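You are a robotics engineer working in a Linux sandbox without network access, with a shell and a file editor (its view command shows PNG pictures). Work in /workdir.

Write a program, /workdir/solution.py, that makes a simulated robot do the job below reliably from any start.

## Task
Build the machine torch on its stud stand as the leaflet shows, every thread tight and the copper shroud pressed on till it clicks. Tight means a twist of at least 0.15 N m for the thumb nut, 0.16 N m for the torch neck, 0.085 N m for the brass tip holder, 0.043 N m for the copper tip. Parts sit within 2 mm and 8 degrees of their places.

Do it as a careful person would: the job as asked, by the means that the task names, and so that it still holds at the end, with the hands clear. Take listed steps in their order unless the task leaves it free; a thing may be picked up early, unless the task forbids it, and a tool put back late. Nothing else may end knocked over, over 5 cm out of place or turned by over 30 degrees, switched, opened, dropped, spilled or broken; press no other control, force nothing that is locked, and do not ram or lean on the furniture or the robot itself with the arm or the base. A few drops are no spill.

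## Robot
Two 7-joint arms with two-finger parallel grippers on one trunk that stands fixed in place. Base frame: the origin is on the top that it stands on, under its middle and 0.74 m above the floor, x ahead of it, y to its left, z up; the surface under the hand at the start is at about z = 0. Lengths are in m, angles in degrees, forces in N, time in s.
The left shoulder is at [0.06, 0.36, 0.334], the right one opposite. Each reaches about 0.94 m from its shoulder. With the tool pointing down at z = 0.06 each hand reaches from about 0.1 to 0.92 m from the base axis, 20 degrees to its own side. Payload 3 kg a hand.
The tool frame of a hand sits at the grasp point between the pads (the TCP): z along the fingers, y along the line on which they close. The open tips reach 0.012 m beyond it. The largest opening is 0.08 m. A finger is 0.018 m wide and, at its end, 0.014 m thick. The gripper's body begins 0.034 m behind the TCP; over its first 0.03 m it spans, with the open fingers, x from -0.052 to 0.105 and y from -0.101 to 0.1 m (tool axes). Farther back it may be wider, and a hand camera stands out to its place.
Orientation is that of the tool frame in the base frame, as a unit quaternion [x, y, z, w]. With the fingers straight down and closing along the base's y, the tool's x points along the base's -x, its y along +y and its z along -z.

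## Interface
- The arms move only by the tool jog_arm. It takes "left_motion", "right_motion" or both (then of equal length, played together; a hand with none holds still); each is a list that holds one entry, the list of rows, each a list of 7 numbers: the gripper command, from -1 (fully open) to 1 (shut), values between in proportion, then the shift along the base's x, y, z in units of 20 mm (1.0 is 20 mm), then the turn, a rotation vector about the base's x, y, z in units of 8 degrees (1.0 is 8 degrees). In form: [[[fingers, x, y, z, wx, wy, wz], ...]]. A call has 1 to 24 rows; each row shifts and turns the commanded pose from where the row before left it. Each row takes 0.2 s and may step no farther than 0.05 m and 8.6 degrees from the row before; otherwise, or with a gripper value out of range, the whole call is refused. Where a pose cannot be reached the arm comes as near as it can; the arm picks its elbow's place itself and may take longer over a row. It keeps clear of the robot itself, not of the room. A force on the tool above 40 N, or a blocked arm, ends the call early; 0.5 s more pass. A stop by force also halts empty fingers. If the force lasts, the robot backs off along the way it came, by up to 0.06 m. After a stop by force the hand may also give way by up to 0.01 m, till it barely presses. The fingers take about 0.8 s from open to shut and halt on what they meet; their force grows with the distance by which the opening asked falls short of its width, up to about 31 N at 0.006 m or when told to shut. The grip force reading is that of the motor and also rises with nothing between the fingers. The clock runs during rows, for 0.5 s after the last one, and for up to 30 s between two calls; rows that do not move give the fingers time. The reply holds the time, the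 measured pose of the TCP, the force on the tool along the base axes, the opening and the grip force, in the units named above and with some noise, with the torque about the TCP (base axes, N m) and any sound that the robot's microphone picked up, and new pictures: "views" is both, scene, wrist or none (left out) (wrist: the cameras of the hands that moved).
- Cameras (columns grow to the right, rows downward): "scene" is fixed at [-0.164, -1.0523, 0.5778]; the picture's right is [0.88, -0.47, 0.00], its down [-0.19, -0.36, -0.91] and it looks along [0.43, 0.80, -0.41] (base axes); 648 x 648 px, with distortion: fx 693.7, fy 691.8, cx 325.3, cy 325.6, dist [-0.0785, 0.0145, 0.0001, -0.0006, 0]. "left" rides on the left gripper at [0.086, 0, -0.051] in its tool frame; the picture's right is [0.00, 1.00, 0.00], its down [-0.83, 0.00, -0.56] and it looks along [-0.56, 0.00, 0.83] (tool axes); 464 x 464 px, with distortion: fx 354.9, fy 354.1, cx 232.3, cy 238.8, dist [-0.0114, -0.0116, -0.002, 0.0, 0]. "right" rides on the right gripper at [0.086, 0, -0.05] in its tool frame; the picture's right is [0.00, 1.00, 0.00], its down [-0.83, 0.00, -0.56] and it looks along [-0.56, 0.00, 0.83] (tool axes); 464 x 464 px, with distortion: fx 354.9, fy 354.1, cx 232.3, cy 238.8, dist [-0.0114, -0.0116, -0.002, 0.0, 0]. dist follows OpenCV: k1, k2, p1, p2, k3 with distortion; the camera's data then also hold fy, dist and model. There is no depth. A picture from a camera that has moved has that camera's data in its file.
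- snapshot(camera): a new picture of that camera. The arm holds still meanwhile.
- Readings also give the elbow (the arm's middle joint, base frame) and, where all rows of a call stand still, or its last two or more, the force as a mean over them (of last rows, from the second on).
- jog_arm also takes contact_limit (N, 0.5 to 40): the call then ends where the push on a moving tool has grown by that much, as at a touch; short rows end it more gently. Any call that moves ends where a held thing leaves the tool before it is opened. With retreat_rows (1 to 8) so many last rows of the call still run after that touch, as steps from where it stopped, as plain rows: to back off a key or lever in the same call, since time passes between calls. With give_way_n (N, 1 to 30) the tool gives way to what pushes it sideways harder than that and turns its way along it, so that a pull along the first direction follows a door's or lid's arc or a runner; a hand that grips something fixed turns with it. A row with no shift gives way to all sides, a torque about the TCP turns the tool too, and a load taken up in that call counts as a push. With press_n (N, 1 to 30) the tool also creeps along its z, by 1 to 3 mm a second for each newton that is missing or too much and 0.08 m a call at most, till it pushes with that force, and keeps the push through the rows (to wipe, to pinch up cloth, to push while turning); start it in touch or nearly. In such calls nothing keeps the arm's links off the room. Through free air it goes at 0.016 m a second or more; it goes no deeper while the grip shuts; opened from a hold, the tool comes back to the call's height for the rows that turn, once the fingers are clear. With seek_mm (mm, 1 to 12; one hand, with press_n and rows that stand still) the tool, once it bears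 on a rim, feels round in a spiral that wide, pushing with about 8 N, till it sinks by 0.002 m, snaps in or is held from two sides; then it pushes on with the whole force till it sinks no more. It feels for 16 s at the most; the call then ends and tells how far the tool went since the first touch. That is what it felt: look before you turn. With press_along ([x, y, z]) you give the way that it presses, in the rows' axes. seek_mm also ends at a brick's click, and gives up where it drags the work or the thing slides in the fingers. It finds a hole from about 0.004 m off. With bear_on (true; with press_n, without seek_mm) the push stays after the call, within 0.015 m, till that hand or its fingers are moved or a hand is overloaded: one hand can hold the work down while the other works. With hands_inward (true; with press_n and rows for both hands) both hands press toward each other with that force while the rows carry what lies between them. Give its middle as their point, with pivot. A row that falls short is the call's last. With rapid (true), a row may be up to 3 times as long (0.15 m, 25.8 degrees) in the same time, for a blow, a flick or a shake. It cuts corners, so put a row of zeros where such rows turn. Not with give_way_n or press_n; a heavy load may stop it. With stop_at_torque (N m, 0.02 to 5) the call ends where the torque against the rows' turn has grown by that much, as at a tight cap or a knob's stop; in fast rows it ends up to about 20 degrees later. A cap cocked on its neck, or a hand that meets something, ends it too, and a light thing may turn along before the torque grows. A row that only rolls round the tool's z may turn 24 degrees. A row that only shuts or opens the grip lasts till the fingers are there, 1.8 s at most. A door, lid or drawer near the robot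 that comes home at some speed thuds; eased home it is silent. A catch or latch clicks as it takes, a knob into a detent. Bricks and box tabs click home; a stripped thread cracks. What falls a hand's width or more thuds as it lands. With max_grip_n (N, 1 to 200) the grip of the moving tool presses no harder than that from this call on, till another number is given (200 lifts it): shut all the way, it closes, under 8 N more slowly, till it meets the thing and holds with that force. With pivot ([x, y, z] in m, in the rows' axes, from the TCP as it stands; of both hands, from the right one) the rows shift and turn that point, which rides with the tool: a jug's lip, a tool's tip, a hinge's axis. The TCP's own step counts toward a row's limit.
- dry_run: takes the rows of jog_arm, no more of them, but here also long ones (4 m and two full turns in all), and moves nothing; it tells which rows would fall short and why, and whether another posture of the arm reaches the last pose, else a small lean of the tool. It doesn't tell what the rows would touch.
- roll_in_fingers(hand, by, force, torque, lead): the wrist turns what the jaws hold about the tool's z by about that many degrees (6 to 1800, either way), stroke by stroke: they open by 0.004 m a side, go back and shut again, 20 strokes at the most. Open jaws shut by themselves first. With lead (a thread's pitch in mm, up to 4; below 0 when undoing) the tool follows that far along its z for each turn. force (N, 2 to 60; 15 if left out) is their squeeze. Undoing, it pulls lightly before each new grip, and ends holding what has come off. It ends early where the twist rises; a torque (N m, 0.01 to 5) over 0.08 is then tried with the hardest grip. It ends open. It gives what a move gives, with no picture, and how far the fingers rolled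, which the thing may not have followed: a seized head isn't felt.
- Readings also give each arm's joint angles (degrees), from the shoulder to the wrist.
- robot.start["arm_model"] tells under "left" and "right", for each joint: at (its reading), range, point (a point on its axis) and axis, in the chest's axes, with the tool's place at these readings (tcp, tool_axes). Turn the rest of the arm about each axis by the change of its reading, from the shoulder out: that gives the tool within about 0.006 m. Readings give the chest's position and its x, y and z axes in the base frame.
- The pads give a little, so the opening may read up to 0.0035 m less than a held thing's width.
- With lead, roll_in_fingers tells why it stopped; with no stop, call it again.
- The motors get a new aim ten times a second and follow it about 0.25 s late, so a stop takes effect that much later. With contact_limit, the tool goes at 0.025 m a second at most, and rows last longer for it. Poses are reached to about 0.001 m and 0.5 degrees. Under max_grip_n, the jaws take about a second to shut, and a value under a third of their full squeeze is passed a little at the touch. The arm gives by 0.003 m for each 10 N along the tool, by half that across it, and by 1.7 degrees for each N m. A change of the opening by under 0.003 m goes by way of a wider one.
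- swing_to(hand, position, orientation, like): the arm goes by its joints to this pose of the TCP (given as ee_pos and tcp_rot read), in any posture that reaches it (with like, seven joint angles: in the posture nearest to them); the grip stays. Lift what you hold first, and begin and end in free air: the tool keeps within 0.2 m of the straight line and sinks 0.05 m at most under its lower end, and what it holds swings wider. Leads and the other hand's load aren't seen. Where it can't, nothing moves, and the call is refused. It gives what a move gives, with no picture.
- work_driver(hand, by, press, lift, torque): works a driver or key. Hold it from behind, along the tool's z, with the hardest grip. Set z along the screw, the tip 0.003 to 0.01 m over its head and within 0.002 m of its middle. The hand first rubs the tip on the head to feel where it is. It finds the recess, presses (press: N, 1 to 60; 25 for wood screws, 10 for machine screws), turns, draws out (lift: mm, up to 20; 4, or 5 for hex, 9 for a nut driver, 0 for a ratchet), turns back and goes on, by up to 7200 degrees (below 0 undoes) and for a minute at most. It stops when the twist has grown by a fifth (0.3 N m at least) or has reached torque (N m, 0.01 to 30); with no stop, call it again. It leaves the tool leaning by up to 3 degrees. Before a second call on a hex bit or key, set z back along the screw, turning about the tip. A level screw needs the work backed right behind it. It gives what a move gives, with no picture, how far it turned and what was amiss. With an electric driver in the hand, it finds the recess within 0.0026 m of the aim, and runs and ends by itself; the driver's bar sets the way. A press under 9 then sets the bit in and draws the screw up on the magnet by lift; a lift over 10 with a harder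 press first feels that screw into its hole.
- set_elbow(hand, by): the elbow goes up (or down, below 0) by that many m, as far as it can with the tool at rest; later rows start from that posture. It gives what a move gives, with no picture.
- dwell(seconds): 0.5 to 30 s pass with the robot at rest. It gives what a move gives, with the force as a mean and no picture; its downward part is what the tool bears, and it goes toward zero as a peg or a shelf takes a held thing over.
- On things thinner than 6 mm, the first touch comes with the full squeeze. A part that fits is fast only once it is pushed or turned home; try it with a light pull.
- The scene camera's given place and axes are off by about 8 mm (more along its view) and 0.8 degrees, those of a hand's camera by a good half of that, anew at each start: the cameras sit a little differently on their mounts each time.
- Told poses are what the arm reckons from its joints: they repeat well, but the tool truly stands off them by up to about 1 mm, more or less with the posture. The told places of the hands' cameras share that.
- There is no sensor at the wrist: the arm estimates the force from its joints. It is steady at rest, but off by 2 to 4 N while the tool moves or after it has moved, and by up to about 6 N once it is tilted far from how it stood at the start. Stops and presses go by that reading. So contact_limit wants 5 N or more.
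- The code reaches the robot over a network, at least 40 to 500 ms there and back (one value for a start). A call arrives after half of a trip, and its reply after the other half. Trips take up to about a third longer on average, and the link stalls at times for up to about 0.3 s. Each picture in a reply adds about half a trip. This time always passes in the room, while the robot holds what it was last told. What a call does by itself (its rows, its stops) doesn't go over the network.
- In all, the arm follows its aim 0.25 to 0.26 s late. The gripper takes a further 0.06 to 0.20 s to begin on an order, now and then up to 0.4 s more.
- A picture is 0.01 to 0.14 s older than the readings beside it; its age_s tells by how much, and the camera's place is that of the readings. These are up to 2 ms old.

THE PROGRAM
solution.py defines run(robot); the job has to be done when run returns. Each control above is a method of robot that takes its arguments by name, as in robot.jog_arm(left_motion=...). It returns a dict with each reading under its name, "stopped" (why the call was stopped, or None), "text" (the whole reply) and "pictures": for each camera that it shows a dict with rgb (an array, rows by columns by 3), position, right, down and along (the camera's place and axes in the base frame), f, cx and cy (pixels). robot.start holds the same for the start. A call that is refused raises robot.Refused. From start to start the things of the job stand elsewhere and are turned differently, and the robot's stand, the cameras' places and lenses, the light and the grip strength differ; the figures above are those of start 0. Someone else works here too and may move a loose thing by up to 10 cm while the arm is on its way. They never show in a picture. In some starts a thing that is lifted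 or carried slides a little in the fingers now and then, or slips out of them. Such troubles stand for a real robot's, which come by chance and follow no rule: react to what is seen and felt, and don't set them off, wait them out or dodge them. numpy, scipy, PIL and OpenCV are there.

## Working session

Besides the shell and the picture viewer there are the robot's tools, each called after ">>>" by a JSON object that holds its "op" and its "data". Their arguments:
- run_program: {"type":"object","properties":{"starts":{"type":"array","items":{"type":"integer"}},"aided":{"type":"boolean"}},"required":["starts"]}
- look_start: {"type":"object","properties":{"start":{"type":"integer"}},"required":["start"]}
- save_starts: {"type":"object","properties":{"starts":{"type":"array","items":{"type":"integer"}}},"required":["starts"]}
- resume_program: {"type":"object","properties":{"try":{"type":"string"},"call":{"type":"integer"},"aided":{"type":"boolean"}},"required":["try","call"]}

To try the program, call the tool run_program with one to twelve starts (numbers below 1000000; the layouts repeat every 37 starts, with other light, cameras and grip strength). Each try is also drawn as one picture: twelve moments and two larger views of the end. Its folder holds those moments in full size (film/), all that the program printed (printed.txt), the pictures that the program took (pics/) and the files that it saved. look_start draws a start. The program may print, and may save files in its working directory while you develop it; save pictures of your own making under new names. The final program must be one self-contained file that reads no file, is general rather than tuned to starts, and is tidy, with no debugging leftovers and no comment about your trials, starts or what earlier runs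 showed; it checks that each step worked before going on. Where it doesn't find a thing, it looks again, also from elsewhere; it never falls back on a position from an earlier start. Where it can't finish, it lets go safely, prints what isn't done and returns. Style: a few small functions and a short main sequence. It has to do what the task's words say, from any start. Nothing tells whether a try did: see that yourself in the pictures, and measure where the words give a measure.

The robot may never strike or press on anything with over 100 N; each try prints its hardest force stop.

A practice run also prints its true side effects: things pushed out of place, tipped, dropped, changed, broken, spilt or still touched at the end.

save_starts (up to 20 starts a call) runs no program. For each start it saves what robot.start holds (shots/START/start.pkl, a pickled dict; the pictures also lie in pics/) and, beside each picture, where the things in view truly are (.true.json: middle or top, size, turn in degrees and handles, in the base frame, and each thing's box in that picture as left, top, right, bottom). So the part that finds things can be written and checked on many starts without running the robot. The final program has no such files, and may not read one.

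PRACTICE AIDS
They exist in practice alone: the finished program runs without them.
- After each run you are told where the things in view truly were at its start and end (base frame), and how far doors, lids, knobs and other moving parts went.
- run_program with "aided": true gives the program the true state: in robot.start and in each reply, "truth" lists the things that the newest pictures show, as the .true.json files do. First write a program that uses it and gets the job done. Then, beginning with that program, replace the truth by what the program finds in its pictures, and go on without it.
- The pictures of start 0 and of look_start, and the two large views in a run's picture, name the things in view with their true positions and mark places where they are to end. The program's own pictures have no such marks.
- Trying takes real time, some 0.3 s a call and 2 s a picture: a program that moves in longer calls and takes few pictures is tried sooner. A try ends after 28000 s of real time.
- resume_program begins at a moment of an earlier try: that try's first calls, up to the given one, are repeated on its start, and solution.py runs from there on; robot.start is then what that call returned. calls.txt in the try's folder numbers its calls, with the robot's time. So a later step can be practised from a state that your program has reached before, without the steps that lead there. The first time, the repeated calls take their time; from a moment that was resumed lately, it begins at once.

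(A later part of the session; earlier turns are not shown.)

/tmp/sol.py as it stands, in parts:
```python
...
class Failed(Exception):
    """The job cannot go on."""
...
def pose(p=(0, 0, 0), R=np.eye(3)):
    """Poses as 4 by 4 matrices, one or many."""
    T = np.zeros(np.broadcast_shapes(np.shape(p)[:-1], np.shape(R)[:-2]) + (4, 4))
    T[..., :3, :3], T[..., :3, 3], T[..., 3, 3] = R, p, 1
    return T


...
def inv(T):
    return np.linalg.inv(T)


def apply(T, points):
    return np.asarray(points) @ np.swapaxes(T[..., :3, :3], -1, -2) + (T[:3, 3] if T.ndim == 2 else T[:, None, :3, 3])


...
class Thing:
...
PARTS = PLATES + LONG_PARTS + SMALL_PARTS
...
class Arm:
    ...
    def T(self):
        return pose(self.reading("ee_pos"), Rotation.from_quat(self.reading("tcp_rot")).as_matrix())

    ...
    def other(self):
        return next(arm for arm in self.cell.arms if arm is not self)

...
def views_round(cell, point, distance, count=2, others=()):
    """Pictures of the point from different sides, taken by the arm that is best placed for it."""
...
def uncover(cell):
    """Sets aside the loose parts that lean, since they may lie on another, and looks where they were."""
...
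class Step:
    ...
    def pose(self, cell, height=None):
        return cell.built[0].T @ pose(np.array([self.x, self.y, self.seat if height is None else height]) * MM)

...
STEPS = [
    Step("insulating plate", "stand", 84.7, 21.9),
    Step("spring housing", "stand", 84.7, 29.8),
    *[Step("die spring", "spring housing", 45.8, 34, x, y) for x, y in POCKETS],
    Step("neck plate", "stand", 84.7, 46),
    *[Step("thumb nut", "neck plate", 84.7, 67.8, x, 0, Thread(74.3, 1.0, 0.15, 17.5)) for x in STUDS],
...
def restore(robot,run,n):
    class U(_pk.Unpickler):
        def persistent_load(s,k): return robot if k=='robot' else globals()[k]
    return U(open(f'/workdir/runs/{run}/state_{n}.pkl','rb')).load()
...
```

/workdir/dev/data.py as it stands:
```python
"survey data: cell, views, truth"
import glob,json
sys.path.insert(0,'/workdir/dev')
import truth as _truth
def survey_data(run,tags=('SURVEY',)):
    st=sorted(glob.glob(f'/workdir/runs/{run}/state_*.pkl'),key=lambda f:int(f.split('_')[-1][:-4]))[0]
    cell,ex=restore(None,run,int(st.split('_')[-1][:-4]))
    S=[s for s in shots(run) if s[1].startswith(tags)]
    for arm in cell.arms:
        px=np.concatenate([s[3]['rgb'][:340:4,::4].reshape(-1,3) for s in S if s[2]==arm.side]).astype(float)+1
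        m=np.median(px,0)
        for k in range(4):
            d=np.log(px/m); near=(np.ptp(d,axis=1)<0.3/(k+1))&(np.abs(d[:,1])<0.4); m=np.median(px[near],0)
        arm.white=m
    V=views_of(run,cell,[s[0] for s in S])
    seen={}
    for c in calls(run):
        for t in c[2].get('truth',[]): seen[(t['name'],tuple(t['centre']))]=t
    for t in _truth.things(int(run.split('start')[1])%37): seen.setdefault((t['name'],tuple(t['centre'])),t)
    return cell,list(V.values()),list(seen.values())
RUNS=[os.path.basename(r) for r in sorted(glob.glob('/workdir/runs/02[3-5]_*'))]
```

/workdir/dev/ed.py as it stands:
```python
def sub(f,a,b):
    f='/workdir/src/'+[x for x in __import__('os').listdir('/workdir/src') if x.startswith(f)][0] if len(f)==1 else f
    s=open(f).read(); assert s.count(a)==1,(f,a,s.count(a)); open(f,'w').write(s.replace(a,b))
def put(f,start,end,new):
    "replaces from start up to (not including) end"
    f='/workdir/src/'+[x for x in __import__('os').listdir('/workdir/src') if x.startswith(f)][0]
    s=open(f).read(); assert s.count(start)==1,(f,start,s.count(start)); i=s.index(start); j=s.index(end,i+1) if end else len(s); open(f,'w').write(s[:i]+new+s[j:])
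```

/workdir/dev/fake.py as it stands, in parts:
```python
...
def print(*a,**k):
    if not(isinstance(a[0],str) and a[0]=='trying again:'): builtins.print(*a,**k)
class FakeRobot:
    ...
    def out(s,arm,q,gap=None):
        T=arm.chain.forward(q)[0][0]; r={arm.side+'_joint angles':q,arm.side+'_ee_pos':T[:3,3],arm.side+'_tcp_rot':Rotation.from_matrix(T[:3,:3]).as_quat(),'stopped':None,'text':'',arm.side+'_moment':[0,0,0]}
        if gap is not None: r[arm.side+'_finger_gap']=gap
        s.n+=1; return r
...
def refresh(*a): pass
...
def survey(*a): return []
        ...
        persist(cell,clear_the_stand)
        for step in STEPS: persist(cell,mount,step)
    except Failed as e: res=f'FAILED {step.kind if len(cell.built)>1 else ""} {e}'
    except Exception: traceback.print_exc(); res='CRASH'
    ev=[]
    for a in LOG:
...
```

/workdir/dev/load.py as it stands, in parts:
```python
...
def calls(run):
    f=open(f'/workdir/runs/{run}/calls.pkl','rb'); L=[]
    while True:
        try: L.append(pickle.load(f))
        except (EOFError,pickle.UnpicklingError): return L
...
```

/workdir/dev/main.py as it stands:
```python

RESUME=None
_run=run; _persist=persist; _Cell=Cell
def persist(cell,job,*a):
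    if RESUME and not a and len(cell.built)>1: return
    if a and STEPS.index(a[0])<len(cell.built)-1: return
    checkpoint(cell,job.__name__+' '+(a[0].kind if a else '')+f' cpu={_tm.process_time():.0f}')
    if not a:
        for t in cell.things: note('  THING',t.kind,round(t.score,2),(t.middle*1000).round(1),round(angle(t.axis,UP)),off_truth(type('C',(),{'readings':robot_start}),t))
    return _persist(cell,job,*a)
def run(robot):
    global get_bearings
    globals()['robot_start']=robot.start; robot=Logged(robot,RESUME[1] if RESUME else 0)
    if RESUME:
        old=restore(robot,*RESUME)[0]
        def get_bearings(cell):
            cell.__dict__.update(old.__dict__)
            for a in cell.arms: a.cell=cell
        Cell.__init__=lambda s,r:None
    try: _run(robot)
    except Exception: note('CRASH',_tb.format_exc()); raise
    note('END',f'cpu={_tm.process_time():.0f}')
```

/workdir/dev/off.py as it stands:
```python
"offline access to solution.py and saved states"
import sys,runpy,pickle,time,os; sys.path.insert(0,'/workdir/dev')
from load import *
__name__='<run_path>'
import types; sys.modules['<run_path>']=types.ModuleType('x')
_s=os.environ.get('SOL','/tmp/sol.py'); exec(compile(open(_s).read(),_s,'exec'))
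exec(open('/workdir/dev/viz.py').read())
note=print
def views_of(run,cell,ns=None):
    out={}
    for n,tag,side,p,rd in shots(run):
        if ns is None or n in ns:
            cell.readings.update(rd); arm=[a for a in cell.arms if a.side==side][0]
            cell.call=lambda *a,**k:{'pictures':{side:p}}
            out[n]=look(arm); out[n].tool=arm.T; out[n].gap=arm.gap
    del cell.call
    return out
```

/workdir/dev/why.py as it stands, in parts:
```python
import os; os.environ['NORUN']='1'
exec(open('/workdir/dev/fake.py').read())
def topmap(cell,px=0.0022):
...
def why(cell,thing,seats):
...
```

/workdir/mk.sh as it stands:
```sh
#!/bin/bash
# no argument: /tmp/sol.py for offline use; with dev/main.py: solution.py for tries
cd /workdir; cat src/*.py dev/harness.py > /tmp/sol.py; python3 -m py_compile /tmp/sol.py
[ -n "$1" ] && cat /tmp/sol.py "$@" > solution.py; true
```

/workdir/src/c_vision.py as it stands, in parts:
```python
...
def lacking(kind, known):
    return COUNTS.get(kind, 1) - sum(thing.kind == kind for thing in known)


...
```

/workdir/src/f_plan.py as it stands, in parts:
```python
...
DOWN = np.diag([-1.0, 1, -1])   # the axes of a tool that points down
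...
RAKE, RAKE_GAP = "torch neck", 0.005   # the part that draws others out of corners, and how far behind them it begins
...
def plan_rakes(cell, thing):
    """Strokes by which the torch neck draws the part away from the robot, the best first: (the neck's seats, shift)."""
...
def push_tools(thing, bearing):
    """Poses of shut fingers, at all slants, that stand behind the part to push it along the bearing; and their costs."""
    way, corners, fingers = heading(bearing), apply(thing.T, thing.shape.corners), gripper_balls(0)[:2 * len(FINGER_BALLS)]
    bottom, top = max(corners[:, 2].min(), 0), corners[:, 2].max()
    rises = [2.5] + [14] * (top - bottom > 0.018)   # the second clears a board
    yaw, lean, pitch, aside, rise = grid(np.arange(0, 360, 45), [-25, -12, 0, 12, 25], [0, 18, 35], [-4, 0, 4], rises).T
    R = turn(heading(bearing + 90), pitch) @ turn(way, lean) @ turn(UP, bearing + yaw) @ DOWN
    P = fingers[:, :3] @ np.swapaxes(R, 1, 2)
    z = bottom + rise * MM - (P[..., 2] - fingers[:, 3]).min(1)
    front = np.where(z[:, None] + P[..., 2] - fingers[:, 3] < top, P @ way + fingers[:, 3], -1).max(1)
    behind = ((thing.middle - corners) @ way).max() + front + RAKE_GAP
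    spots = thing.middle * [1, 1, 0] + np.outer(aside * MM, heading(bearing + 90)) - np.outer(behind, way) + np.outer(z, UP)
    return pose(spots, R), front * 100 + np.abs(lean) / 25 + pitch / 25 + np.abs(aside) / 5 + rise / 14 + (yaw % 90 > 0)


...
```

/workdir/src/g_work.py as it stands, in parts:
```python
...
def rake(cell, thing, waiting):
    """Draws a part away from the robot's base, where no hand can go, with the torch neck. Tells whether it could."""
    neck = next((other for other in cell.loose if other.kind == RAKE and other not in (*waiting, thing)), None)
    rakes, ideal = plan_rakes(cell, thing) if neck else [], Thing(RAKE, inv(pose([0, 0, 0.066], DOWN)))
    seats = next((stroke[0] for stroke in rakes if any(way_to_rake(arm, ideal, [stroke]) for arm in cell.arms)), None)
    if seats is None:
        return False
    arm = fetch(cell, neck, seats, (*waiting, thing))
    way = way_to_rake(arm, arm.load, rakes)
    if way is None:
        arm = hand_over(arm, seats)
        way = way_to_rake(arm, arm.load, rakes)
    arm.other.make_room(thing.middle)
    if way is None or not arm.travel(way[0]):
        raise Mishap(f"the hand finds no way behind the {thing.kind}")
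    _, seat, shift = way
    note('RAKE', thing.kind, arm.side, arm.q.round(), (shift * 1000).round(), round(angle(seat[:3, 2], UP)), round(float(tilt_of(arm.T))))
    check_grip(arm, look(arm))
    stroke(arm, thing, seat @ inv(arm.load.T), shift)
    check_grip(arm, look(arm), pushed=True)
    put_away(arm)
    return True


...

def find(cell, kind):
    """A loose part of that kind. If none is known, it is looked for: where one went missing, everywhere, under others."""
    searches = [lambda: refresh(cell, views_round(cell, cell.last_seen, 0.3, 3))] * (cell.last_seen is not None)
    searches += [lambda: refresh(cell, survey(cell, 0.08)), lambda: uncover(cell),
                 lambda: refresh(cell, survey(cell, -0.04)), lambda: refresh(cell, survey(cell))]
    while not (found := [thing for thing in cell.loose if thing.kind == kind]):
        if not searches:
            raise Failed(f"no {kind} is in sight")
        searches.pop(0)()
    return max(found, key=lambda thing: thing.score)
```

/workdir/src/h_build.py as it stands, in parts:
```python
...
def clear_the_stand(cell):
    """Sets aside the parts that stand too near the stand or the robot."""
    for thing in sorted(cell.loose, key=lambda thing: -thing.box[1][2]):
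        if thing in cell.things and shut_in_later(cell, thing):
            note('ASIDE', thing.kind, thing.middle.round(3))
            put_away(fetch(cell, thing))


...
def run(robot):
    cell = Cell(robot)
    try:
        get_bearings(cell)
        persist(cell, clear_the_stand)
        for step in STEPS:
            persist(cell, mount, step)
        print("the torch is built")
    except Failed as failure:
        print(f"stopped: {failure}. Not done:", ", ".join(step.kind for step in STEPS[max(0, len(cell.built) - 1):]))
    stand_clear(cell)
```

```bash
cd /workdir; cat > /tmp/e.py <<'EOF'
exec(open('/workdir/dev/ed.py').read())
sub('f','''    rises = [2.5] + [14] * (top - bottom > 0.018)   # the second clears a board''','''    rises = [2.5, 14] if top - bottom > 0.018 else [2.5]   # the second clears a board''')
EOF
python3 /tmp/e.py; ./mk.sh; time python3 /tmp/t.py
```

```text
pushes 3 [[-5.22, 270.0, 0.12], [-0.41, 85.0, 0.12], [0.12, 85.0, 0.08]] 0.6
('left', array([ 59.,  43.,   1.,  90., -23.,  59.,  71.]), array([ 0.46 , -0.164,  0.03 ]), array([ 0.21,  0.3 , -0.93]), array([-0.98,  0.06, -0.2 ]), array([-0.   , -0.125,  0.   ])) 1.6
 then pick True
pushes 4 [[-7.71, 270.0, 0.12], [-6.15, 265.0, 0.12], [0.45, 85.0, 0.08], [0.58, 85.0, 0.12]] 0.5
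('left', array([ 59.,  43.,   1.,  90., -23.,  59.,  71.]), array([ 0.46 , -0.164,  0.03 ]), array([ 0.21,  0.3 , -0.93]), array([-0.98,  0.06, -0.2 ]), array([-0.   , -0.125,  0.   ])) 1.6
 then pick True
[('leaflet', [0.658, -0.043, 0.093], [[0.478, -0.319, -0.075], [0.83, 0.197, 0.26]])]
pushes 100 [[-9.04, 315.0, 0.06], [-8.92, 310.0, 0.06], [-8.87, 295.0, 0.08], [-8.87, 300.0, 0.08]] 0.9
None 2.8
pushes 46 [[-11.09, 295.0, 0.12], [-10.72, 290.0, 0.12], [-10.33, 285.0, 0.12], [-10.31, 300.0, 0.08]] 0.8
None 3.1
pushes 55 [[-11.28, 245.0, 0.12], [-10.87, 240.0, 0.12], [-10.47, 250.0, 0.12], [-10.44, 235.0, 0.12]] 0.8
None 3.7
real	0m14.182s
user	0m13.761s
sys	0m0.182s
```

```bash
cd /workdir; cat > /tmp/t2.py <<'EOF'
import sys; sys.argv=['x']
exec(open('/workdir/dev/why.py').read())
import glob,pickle
for run in ['031_start145','031_start121','031_start138','031_start112','031_start115','031_start119','031_start125','031_start127','031_start128','031_start134','031_start140','031_start144']:
    try:
        ns=sorted(int(p.split('_')[-1][:-4]) for p in glob.glob(f'/workdir/runs/{run}/state_*.pkl'))
        cell=restore(None,run,ns[0])[0]
    except Exception as e: print(run,e); continue
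    L=[t for t in cell.things if t.kind=='leaflet'][0]
    C=pickle.load(open(f'/workdir/runs/{run}/calls.pkl','rb')) if False else None
    print(run,L.T[:3,3].round(3),L.T[:3,1].round(2),np.round(L.box,3).tolist())
EOF
python3 /tmp/t2.py; grep -n "leaflet" src/b_shapes.py; cat dev/load.py; ls runs/031_start145 | head -30; grep -a -i leaflet runs/031_start145/printed.txt | head
```

```text
031_start145 [ 0.595 -0.029  0.13 ] [-0.21 -0.98  0.  ] [[0.478, -0.319, -0.075], [0.83, 0.197, 0.26]]
031_start121 [ 0.603 -0.128  0.13 ] [ 0.06 -1.    0.  ] [[0.518, -0.388, -0.075], [0.82, 0.101, 0.26]]
031_start138 [ 0.532 -0.014  0.13 ] [-0.06 -1.    0.  ] [[0.445, -0.281, -0.075], [0.747, 0.208, 0.26]]
031_start112 [0.575 0.045 0.13 ] [-0.12 -0.99  0.  ] [[0.475, -0.233, -0.075], [0.799, 0.269, 0.26]]
031_start115 [ 0.594 -0.114  0.13 ] [ 0.09 -1.    0.  ] [[0.503, -0.375, -0.075], [0.818, 0.122, 0.26]]
031_start119 [ 0.589 -0.125  0.13 ] [-0.01 -1.   -0.  ] [[0.511, -0.385, -0.075], [0.796, 0.095, 0.26]]
031_start125 [0.595 0.013 0.13 ] [-0.03 -1.   -0.  ] [[0.513, -0.25, -0.075], [0.804, 0.233, 0.26]]
031_start127 [ 0.6   -0.063  0.13 ] [ 0.05 -1.    0.  ] [[0.517, -0.322, -0.075], [0.815, 0.165, 0.26]]
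031_start128 [0.588 0.03  0.13 ] [-0.16 -0.99  0.  ] [[0.48, -0.253, -0.075], [0.818, 0.255, 0.26]]
031_start134 [0.572 0.118 0.13 ] [ 0.02 -1.   -0.  ] [[0.493, -0.14, -0.075], [0.781, 0.341, 0.26]]
031_start140 [0.614 0.038 0.13 ] [ 0.04 -1.    0.  ] [[0.532, -0.221, -0.075], [0.827, 0.264, 0.26]]
031_start144 [0.607 0.089 0.13 ] [ 0.06 -1.   -0.  ] [[0.521, -0.171, -0.075], [0.825, 0.319, 0.26]]
244:    "leaflet": Shape([slab("white", 0, 150, 300, 476, 2, y=19)]),   # its print lies a little to the left
246:    "leaflet's strip": Shape([slab("white", 0, 290, 300, 1200, 2)]),
import pickle,re,numpy as np
def calls(run):
    f=open(f'/workdir/runs/{run}/calls.pkl','rb'); L=[]
    while True:
        try: L.append(pickle.load(f))
        except (EOFError,pickle.UnpicklingError): return L
def shots(run):
    "snapshots: (call number, tag line, side, picture, readings)"
    L=calls(run); tags={}; tag=''
    for l in open(f'/workdir/runs/{run}/log.txt'):
        m=re.match(r'#(\d+) ',l)
        if m: tags[int(m.group(1))]=tag
        elif not l.startswith('#'): tag=l.strip()
    rd={}; out=[]
    for n,c in enumerate(L):
        name,kw,r=c[:3]
        if len(c)>3: n=c[3]
        if isinstance(r,str): continue
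        rd={**rd,**r}
        if name=='snapshot': out.append((n,tags.get(n,''),kw['camera'],r['pictures'][kw['camera']],rd))
    return out
calls.pkl
calls.txt
film
film.png
log.txt
pics
printed.txt
solution.py
state_1039.pkl
state_137.pkl
state_172.pkl
state_212.pkl
state_252.pkl
state_371.pkl
state_414.pkl
state_453.pkl
state_494.pkl
state_608.pkl
state_747.pkl
```

```bash
cd /workdir; cat > /tmp/t2.py <<'EOF'
import sys; sys.argv=['x']
exec(open('/workdir/dev/why.py').read())
import glob,pickle
for run in ['031_start145','031_start121','031_start138','031_start112','031_start115','031_start119','031_start125','031_start127','031_start128','031_start134','031_start140','031_start144']:
    ns=sorted(int(p.split('_')[-1][:-4]) for p in glob.glob(f'/workdir/runs/{run}/state_*.pkl'))
    cell=restore(None,run,ns[0])[0]
    L=[t for t in cell.things if t.kind=='leaflet'][0]
    f=open(f'/workdir/runs/{run}/calls.pkl','rb'); tr=None
    for _ in range(60):
        c=pickle.load(f)
        if isinstance(c[2],dict) and c[2].get('truth'):
            x=[t for t in c[2]['truth'] if 'leaflet' in t['name']]
            if x: tr=x[0]; break
    c=np.array(tr['centre']); mid=apply(L.T,[0,0.019,0])
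    print(run,L.T[:3,3].round(3),c.round(3),tr['size'], 'offset along own y: origin',round((c-L.T[:3,3])@L.T[:3,1]*1000), 'slab',round((c-mid)@L.T[:3,1]*1000))
EOF
python3 /tmp/t2.py
```

```text
031_start145 [ 0.595 -0.029  0.13 ] [ 0.62  -0.045  0.133] [0.42, 0.193, 0.265] offset along own y: origin 10 slab -9
031_start121 [ 0.603 -0.128  0.13 ] [ 0.626 -0.152  0.133] [0.42, 0.193, 0.265] offset along own y: origin 25 slab 6
031_start138 [ 0.532 -0.014  0.13 ] [ 0.559 -0.027  0.133] [0.42, 0.193, 0.265] offset along own y: origin 12 slab -7
031_start112 [0.575 0.045 0.13 ] [0.605 0.034 0.133] [0.42, 0.193, 0.265] offset along own y: origin 7 slab -12
031_start115 [ 0.594 -0.114  0.13 ] [ 0.618 -0.136  0.133] [0.42, 0.193, 0.265] offset along own y: origin 24 slab 5
031_start119 [ 0.589 -0.125  0.13 ] [ 0.613 -0.151  0.133] [0.42, 0.193, 0.265] offset along own y: origin 25 slab 6
031_start125 [0.595 0.013 0.13 ] [0.621 0.003 0.133] [0.42, 0.193, 0.265] offset along own y: origin 9 slab -10
031_start127 [ 0.6   -0.063  0.13 ] [ 0.624 -0.077  0.133] [0.42, 0.193, 0.265] offset along own y: origin 15 slab -4
031_start128 [0.588 0.03  0.13 ] [0.616 0.017 0.133] [0.42, 0.193, 0.265] offset along own y: origin 9 slab -10
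031_start134 [0.572 0.118 0.13 ] [0.596 0.12  0.133] [0.42, 0.193, 0.265] offset along own y: origin -1 slab -20
031_start140 [0.614 0.038 0.13 ] [0.636 0.032 0.133] [0.42, 0.193, 0.265] offset along own y: origin 7 slab -12
031_start144 [0.607 0.089 0.13 ] [0.63  0.088 0.133] [0.42, 0.193, 0.265] offset along own y: origin 2 slab -17
```

```bash
cd /workdir; cat > /tmp/e.py <<'EOF'
exec(open('/workdir/dev/ed.py').read())
sub('b','y=19','y=16')
put('g','def find(cell, kind):',None,'''def search(cell, missing):
    """Looks for parts as long as some are missing: where one was lost, everywhere, under others."""
    searches = [lambda: refresh(cell, views_round(cell, cell.last_seen, 0.3, 3))] * (cell.last_seen is not None)
    searches += [lambda: refresh(cell, survey(cell, 0.08)), lambda: uncover(cell),
                 lambda: refresh(cell, survey(cell, -0.04)), lambda: refresh(cell, survey(cell))]
    while searches and missing():
        searches.pop(0)()


def find(cell, kind):
    """The loose part of that kind that was seen best."""
    def found():
        return [thing for thing in cell.loose if thing.kind == kind]

    search(cell, lambda: not found())
    if not found():
        raise Failed(f"no {kind} is in sight")
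    return max(found(), key=lambda thing: thing.score)
''')
sub('g','''    neck = next((other for other in cell.loose if other.kind == RAKE and other not in (*waiting, thing)), None)
    rakes, ideal = plan_rakes(cell, thing) if neck else [], Thing(RAKE, inv(pose([0, 0, 0.066], DOWN)))
''','''    if any(other.kind == RAKE for other in (*cell.built, *waiting, thing)):
        return False
    neck = find(cell, RAKE)
    rakes, ideal = plan_rakes(cell, thing), Thing(RAKE, inv(pose([0, 0, 0.066], DOWN)))
''')
sub('h','''    """Sets aside the parts that stand too near the stand or the robot."""
''','''    """Sets aside the parts that stand too near the stand or the robot, while the neck is still free to rake them out."""
    search(cell, lambda: any(lacking(kind, cell.things) for kind in PARTS))
''')
sub('h','''        persist(cell, clear_the_stand)
        for step in STEPS:
''','''        for step in STEPS:
            if step is STEPS[0] or step.kind == RAKE:
                persist(cell, clear_the_stand)
''')
sub('/workdir/dev/main.py','''    if RESUME and not a and len(cell.built)>1: return
''','''    if RESUME and not a and len(cell.built) not in (1,10): return
''')
sub('/workdir/dev/main.py','''    if not a:
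''','''    if not a and len(cell.built)==1:
''')
EOF
python3 /tmp/e.py; ./mk.sh; grep -n "def lacking" -A8 src/c_vision.py; grep -n "def take_stock" -A40 src/c_vision.py; cat dev/fake.py; cat dev/fk.sh
```

```text
412:def lacking(kind, known):
413-    return COUNTS.get(kind, 1) - sum(thing.kind == kind for thing in known)
414-
415-
416-def add_fixtures(views, known):
417-    """Adds to the known things the stand and the boards, where they are missing and the views show them."""
418-    for kind in (kind for kind in FIXTURES if lacking(kind, known)):
419-        best = Thing(kind, pose())
420-        for thing in candidates(kind, views, known, 10):
428:def take_stock(views, known, mistaken=()):
429-    """Adds to the known things those missing parts that the views show. Where kinds compete, the best fit wins."""
430-    def worth(thing):
431-        return thing.score / (1 + 0.5 * any(m.kind == thing.kind and apart(m.T, thing.T)[0] < 0.015 for m in mistaken))
432-
433-    for group in (PLATES, LONG_PARTS, SMALL_PARTS, PARTS):
434-        found = [thing for kind in group if lacking(kind, known)
435-                 for thing in candidates(kind, views, known, lacking(kind, known) + 2 + 2 * (not SHAPES[kind].hues))]
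436-        while found := [thing for thing in found if lacking(thing.kind, known) and worth(thing) > LIKELY]:
437-            known.append(max(found, key=worth))
438-            found.remove(known[-1])
439-            for i, thing in enumerate(found):
440-                if known[-1].distance(thing.middle[None], 0.2)[0] < thing.shape.size + 0.02:
441-                    found[i] = refit(thing, nearest_views(views, thing.middle), known)
exec(open('/workdir/dev/off.py').read()); exec(open('/workdir/dev/data.py').read())
import traceback
VERB=os.environ.get('V')
LOG=[]
def note(*a):
    s=' '.join(str(x) for x in a)
    if VERB and not s.startswith('   '): print(f'[{time.process_time()-T0:.0f}]',s,flush=True)
    LOG.append(a)
import builtins
def print(*a,**k):
    if not(isinstance(a[0],str) and a[0]=='trying again:'): builtins.print(*a,**k)
class FakeRobot:
    class Refused(Exception): pass
    def __init__(s,cell): s.cell=cell; s.width=0; s.n=0; s.swings=0
    def out(s,arm,q,gap=None):
        T=arm.chain.forward(q)[0][0]; r={arm.side+'_joint angles':q,arm.side+'_ee_pos':T[:3,3],arm.side+'_tcp_rot':Rotation.from_matrix(T[:3,:3]).as_quat(),'stopped':None,'text':'',arm.side+'_moment':[0,0,0]}
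        if gap is not None: r[arm.side+'_finger_gap']=gap
        s.n+=1; return r
    def swing_to(s,hand,position,like,orientation):
        s.swings+=1; return s.out([a for a in s.cell.arms if a.side==hand][0],np.array(like))
    def jog_arm(s,left_motion=None,right_motion=None,**o):
        arm=s.cell.arms[left_motion is None]; T=arm.aim; q=arm.q
        for r in (left_motion or right_motion)[0]:
            T=nudged(T,np.r_[np.array(r[1:4])*0.02,np.radians(np.array(r[4:])*8)])
            Q,ok=arm.chain.solve(T[None],q[None],5); q=Q[0]
        if not ok[0]: note('SHORT',arm.side,q.round(),sys._getframe(3).f_code.co_name,sys._getframe(4).f_code.co_name)
        g=arm.robot_gap(q)[0]
        if g<0.011 and sys._getframe(4).f_code.co_name not in('home_in','grip','let_go') and not all(a.T[2,3]>0.1 and np.linalg.norm(a.T[:3,3]-a.other.T[:3,3])<0.15 for a in s.cell.arms): note('GUARD',round(g*1000),sys._getframe(4).f_code.co_name)
        return {**s.out(arm,q,max(0.04*(1-r[0]),s.width if r[0]>0.99 else 0)),'heard':'snap','text':'' if ok[0] else 'out of reach'}
class FV:
    def outline(s,*a): return [1]
def look(arm): return FV()
def refresh(*a): pass
def track(t,*a): return Thing(t.kind,t.T.copy(),1)
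fit=track
def rate(*a): return 1
def off_truth(*a): return ''
def check_placed(*a): pass
_grip=grip
def grip(arm,thing,width): arm.cell.robot.width=width; _grip(arm,thing,width)
def lower(arm,seat,entry): arm.slide(seat@inv(arm.load.T)); return True
def sink(arm,seat,force): arm.slide(seat@inv(arm.load.T))
def _rd(s): s.heights=[0.003]
Screwing.run_down=_rd; Screwing.tighten=lambda s:None
def survey(*a): return []
def right_way_round(t,*a,**k): return t
_stroke=stroke
def stroke(arm,thing,tool,shift):
    _stroke(arm,thing,tool,shift); mode=os.environ.get('TOPPLE')
    if mode and thing.shape.height>1.5*thing.shape.width and abs(thing.axis[2])>0.9:
        w=unit(shift*[1,1,0]); ax=w if mode=='r' else np.cross(UP,w)
        m=thing.middle*[1,1,0]+w*0.008+UP*thing.shape.width/2
        thing.T=frame(m-ax*thing.shape.height/2,ax,UP); note('RAKE','toppled',thing.middle.round(3),round(float(arm.cell.elbow_room(thing.middle)),3))
def load_layout(st):
    run=[r for r in RUNS if r.endswith('start'+st)][0]
    n=sorted(int(f.split('_')[-1][:-4]) for f in glob.glob(f'/workdir/runs/{run}/state_*.pkl'))[0]
    old,_=restore(None,run,n); R=type('R',(),{'start':old.readings}); cell=Cell(R); cell.robot=FakeRobot(cell)
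    K,TR=pickle.load(open(f'/workdir/known_fake/{st}.pkl','rb')); cell.things=[Thing(*k) for k in K]
    for t in cell.things:
        if 'holder' in t.kind: t.T=t.T@pose(R=turn(UP,30))
    FIX={'9':('thumb nut',0,[0.35,-0.246,0]),'11':('thumb nut',1,[0.407,-0.267,0]),'19':('thumb nut',1,[0.464,-0.204,0]),'15':('insulator ring',None,[0.184,-0.554,0]),'23':('die spring',3,None)}
    if st in FIX:
        k,i,p=FIX[st]
        if i is not None: t=[t for t in cell.things if t.kind==k][i]; cell.things.remove(t)
        cell.things.append(Thing(k,pose(p if p else t.middle*[1,1,0]+[0,0,0.012]),0.5))
    if st=='23': cell.things.append(Thing('plate board',pose([0.345,0.46,0],turn(UP,-90))))
    if st=='34': t=[t for t in cell.things if t.kind=='thumb nut'][1]; t.T=pose([0.408,-0.009,0.0])
    cell.built=[t for t in cell.things if t.kind=='stand']
    return cell
if __name__!='x' and not os.environ.get('NORUN'):
  for st in sys.argv[1].split(','):
    cell=load_layout(st); T0=time.process_time(); LOG.clear(); res='ok'
    import builtins
    try:
        persist(cell,clear_the_stand)
        for step in STEPS: persist(cell,mount,step)
    except Failed as e: res=f'FAILED {step.kind if len(cell.built)>1 else ""} {e}'
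    except Exception: traceback.print_exc(); res='CRASH'
    ev=[]
    for a in LOG:
        if a[0]=='PICK' and (a[3]>7 or a[4]): ev.append(f'{a[1].split()[-1]}:{a[3]}/p{a[4]:.0f}/t{a[6]}')
        elif a[0] in('ASIDE',): ev.append('ASIDE-'+a[1].split()[-1])
        elif a[0]=='MISHAP' and str(a[1]) not in ev: ev.append(str(a[1]))
        elif a[0]=='RAKE': ev.append(' '.join(map(str,a)))
        elif a[0]=='HANDOVER': ev.append('HO')
        elif a[0] in('SHORT','GUARD'): ev.append(' '.join(map(str,a)))
    print(st,res,f'{time.process_time()-T0:.0f}s calls {cell.robot.n} swings {cell.robot.swings}',' '.join(ev),flush=True)
#!/bin/bash
cd /workdir; ./mk.sh; export OMP_NUM_THREADS=1
python3 dev/fake.py $1 > /tmp/f1 2>&1 & python3 dev/fake.py $2 > /tmp/f2 2>&1; wait; cat /tmp/f1 /tmp/f2 | cut -c1-${3:-420}
```

```bash
cd /workdir; cat > /tmp/e.py <<'EOF'
exec(open('/workdir/dev/ed.py').read())
sub('/workdir/dev/fake.py','''        persist(cell,clear_the_stand)
        for step in STEPS: persist(cell,mount,step)
''','''        for step in STEPS:
            if step is STEPS[0] or step.kind==RAKE: persist(cell,clear_the_stand)
            persist(cell,mount,step)
''')
EOF
python3 /tmp/e.py; time dev/fk.sh 11,10,34,12 27,13,25,9 600
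```

```text
11 ok 124s calls 662 swings 303 ASIDE-holder holder:4.6/p-10/t10 ASIDE-tip ASIDE-tip RAKE shove copper tip left [-60.   0.   0.] [-0.   -0.98 -0.21] tip:3.3/p-90/t0 ASIDE-housing spring:3.9/p-170/t10 nut:3.5/p10/t10 neck:6.0/p-20/t20 ring:2.9/p180/t0 diffuser:3.6/p-20/t20 tip:5.0/p80/t10
10 ok 116s calls 735 swings 352 ASIDE-tip ASIDE-tip neck:12.5/p-100/t10 HO the hand finds no way behind the copper tip ASIDE-tip ASIDE-tip neck:6.1/p30/t30 RAKE copper tip left [64. 39.  1. 94. 66. 62. 92.] [ 43. -74.   0.] 35 56 tip:4.3/p30/t30 ASIDE-diffuser diffuser:1.8/p-170/t10 housing:3.5/p-10/t10 ring:2.1/p180/t0 shroud:5.1/p-20/t20
34 ok 98s calls 640 swings 301 ASIDE-holder spring:3.7/p170/t10 spring:1.8/p180/t7 ASIDE-neck neck:1.0/p70/t5 neck:4.5/p80/t10 ring:3.5/p180/t0 diffuser:1.7/p170/t10 shroud:6.1/p100/t18 SHORT right [ 71.  92. -10.  18. -23. 168. -32.] slide back_off
12 ok 103s calls 624 swings 285 ASIDE-ring ring:1.7/p180/t0 ASIDE-plate plate:4.4/p-20/t20 spring:2.9/p180/t0 nut:3.5/p10/t10 ring:1.9/p180/t0
27 ok 128s calls 726 swings 341 ASIDE-plate ASIDE-plate plate:3.0/p20/t8 ASIDE-spring ASIDE-spring neck:4.9/p20/t20 RAKE die spring left [ 40.  -2.   0. 161.  -4.  76.  -2.] [ -0. -65.   0.] 35 55 spring:1.7/p170/t10 ASIDE-diffuser diffuser:0.6/p180/t0 housing:3.6/p-10/t14 spring:8.1/p-30/t30 spring:1.7/p180/t0 spring:3.3/p170/t10 ring:2.0/p180/t0 tip:2.8/p10/t10
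13 ok 118s calls 580 swings 243 ASIDE-tip ASIDE-tip tip:2.9/p-80/t10 tip:1.2/p-90/t0 neck:6.7/p-20/t20 ring:2.4/p180/t0 holder:2.1/p-10/t10 diffuser:2.2/p10/t10 tip:4.5/p80/t10
25 ok 113s calls 677 swings 323 ASIDE-nut ASIDE-nut neck:3.0/p20/t20 RAKE thumb nut left [ 59.  -0.  -1. 156.  47.  59.  19.] [ 42. -50.   0.] 25 45 nut:2.4/p-20/t15 spring:11.4/p-20/t25 spring:3.8/p180/t5 nut:5.3/p-10/t10 ring:2.1/p180/t0 holder:7.5/p-30/t30 ASIDE-shroud shroud:1.3/p10/t10 diffuser:5.5/p-10/t10
9 ok 101s calls 650 swings 311 ASIDE-neck neck:8.2/p-30/t30 ASIDE-holder plate:5.8/p10/t10 spring:3.1/p170/t10 spring:4.9/p-10/t10 nut:3.9/p-20/t20 ring:7.4/p170/t10 the hand finds no way to the gas diffuser diffuser:4.0/p180/t0
real	7m54.533s
user	13m51.095s
sys	1m11.116s
```

```bash
cd /workdir; ./mk.sh dev/main.py; cp -r src src_old8; grep -n "RESUME=" solution.py; df -h /workdir | tail -1; free -m
```

```text
2465:RESUME=None
/dev/vda        252G   13G   69G  16% /
               total        used        free      shared  buff/cache   available
Mem:            3984         370        3420          13         451        3614
Swap:              0           0           0
```

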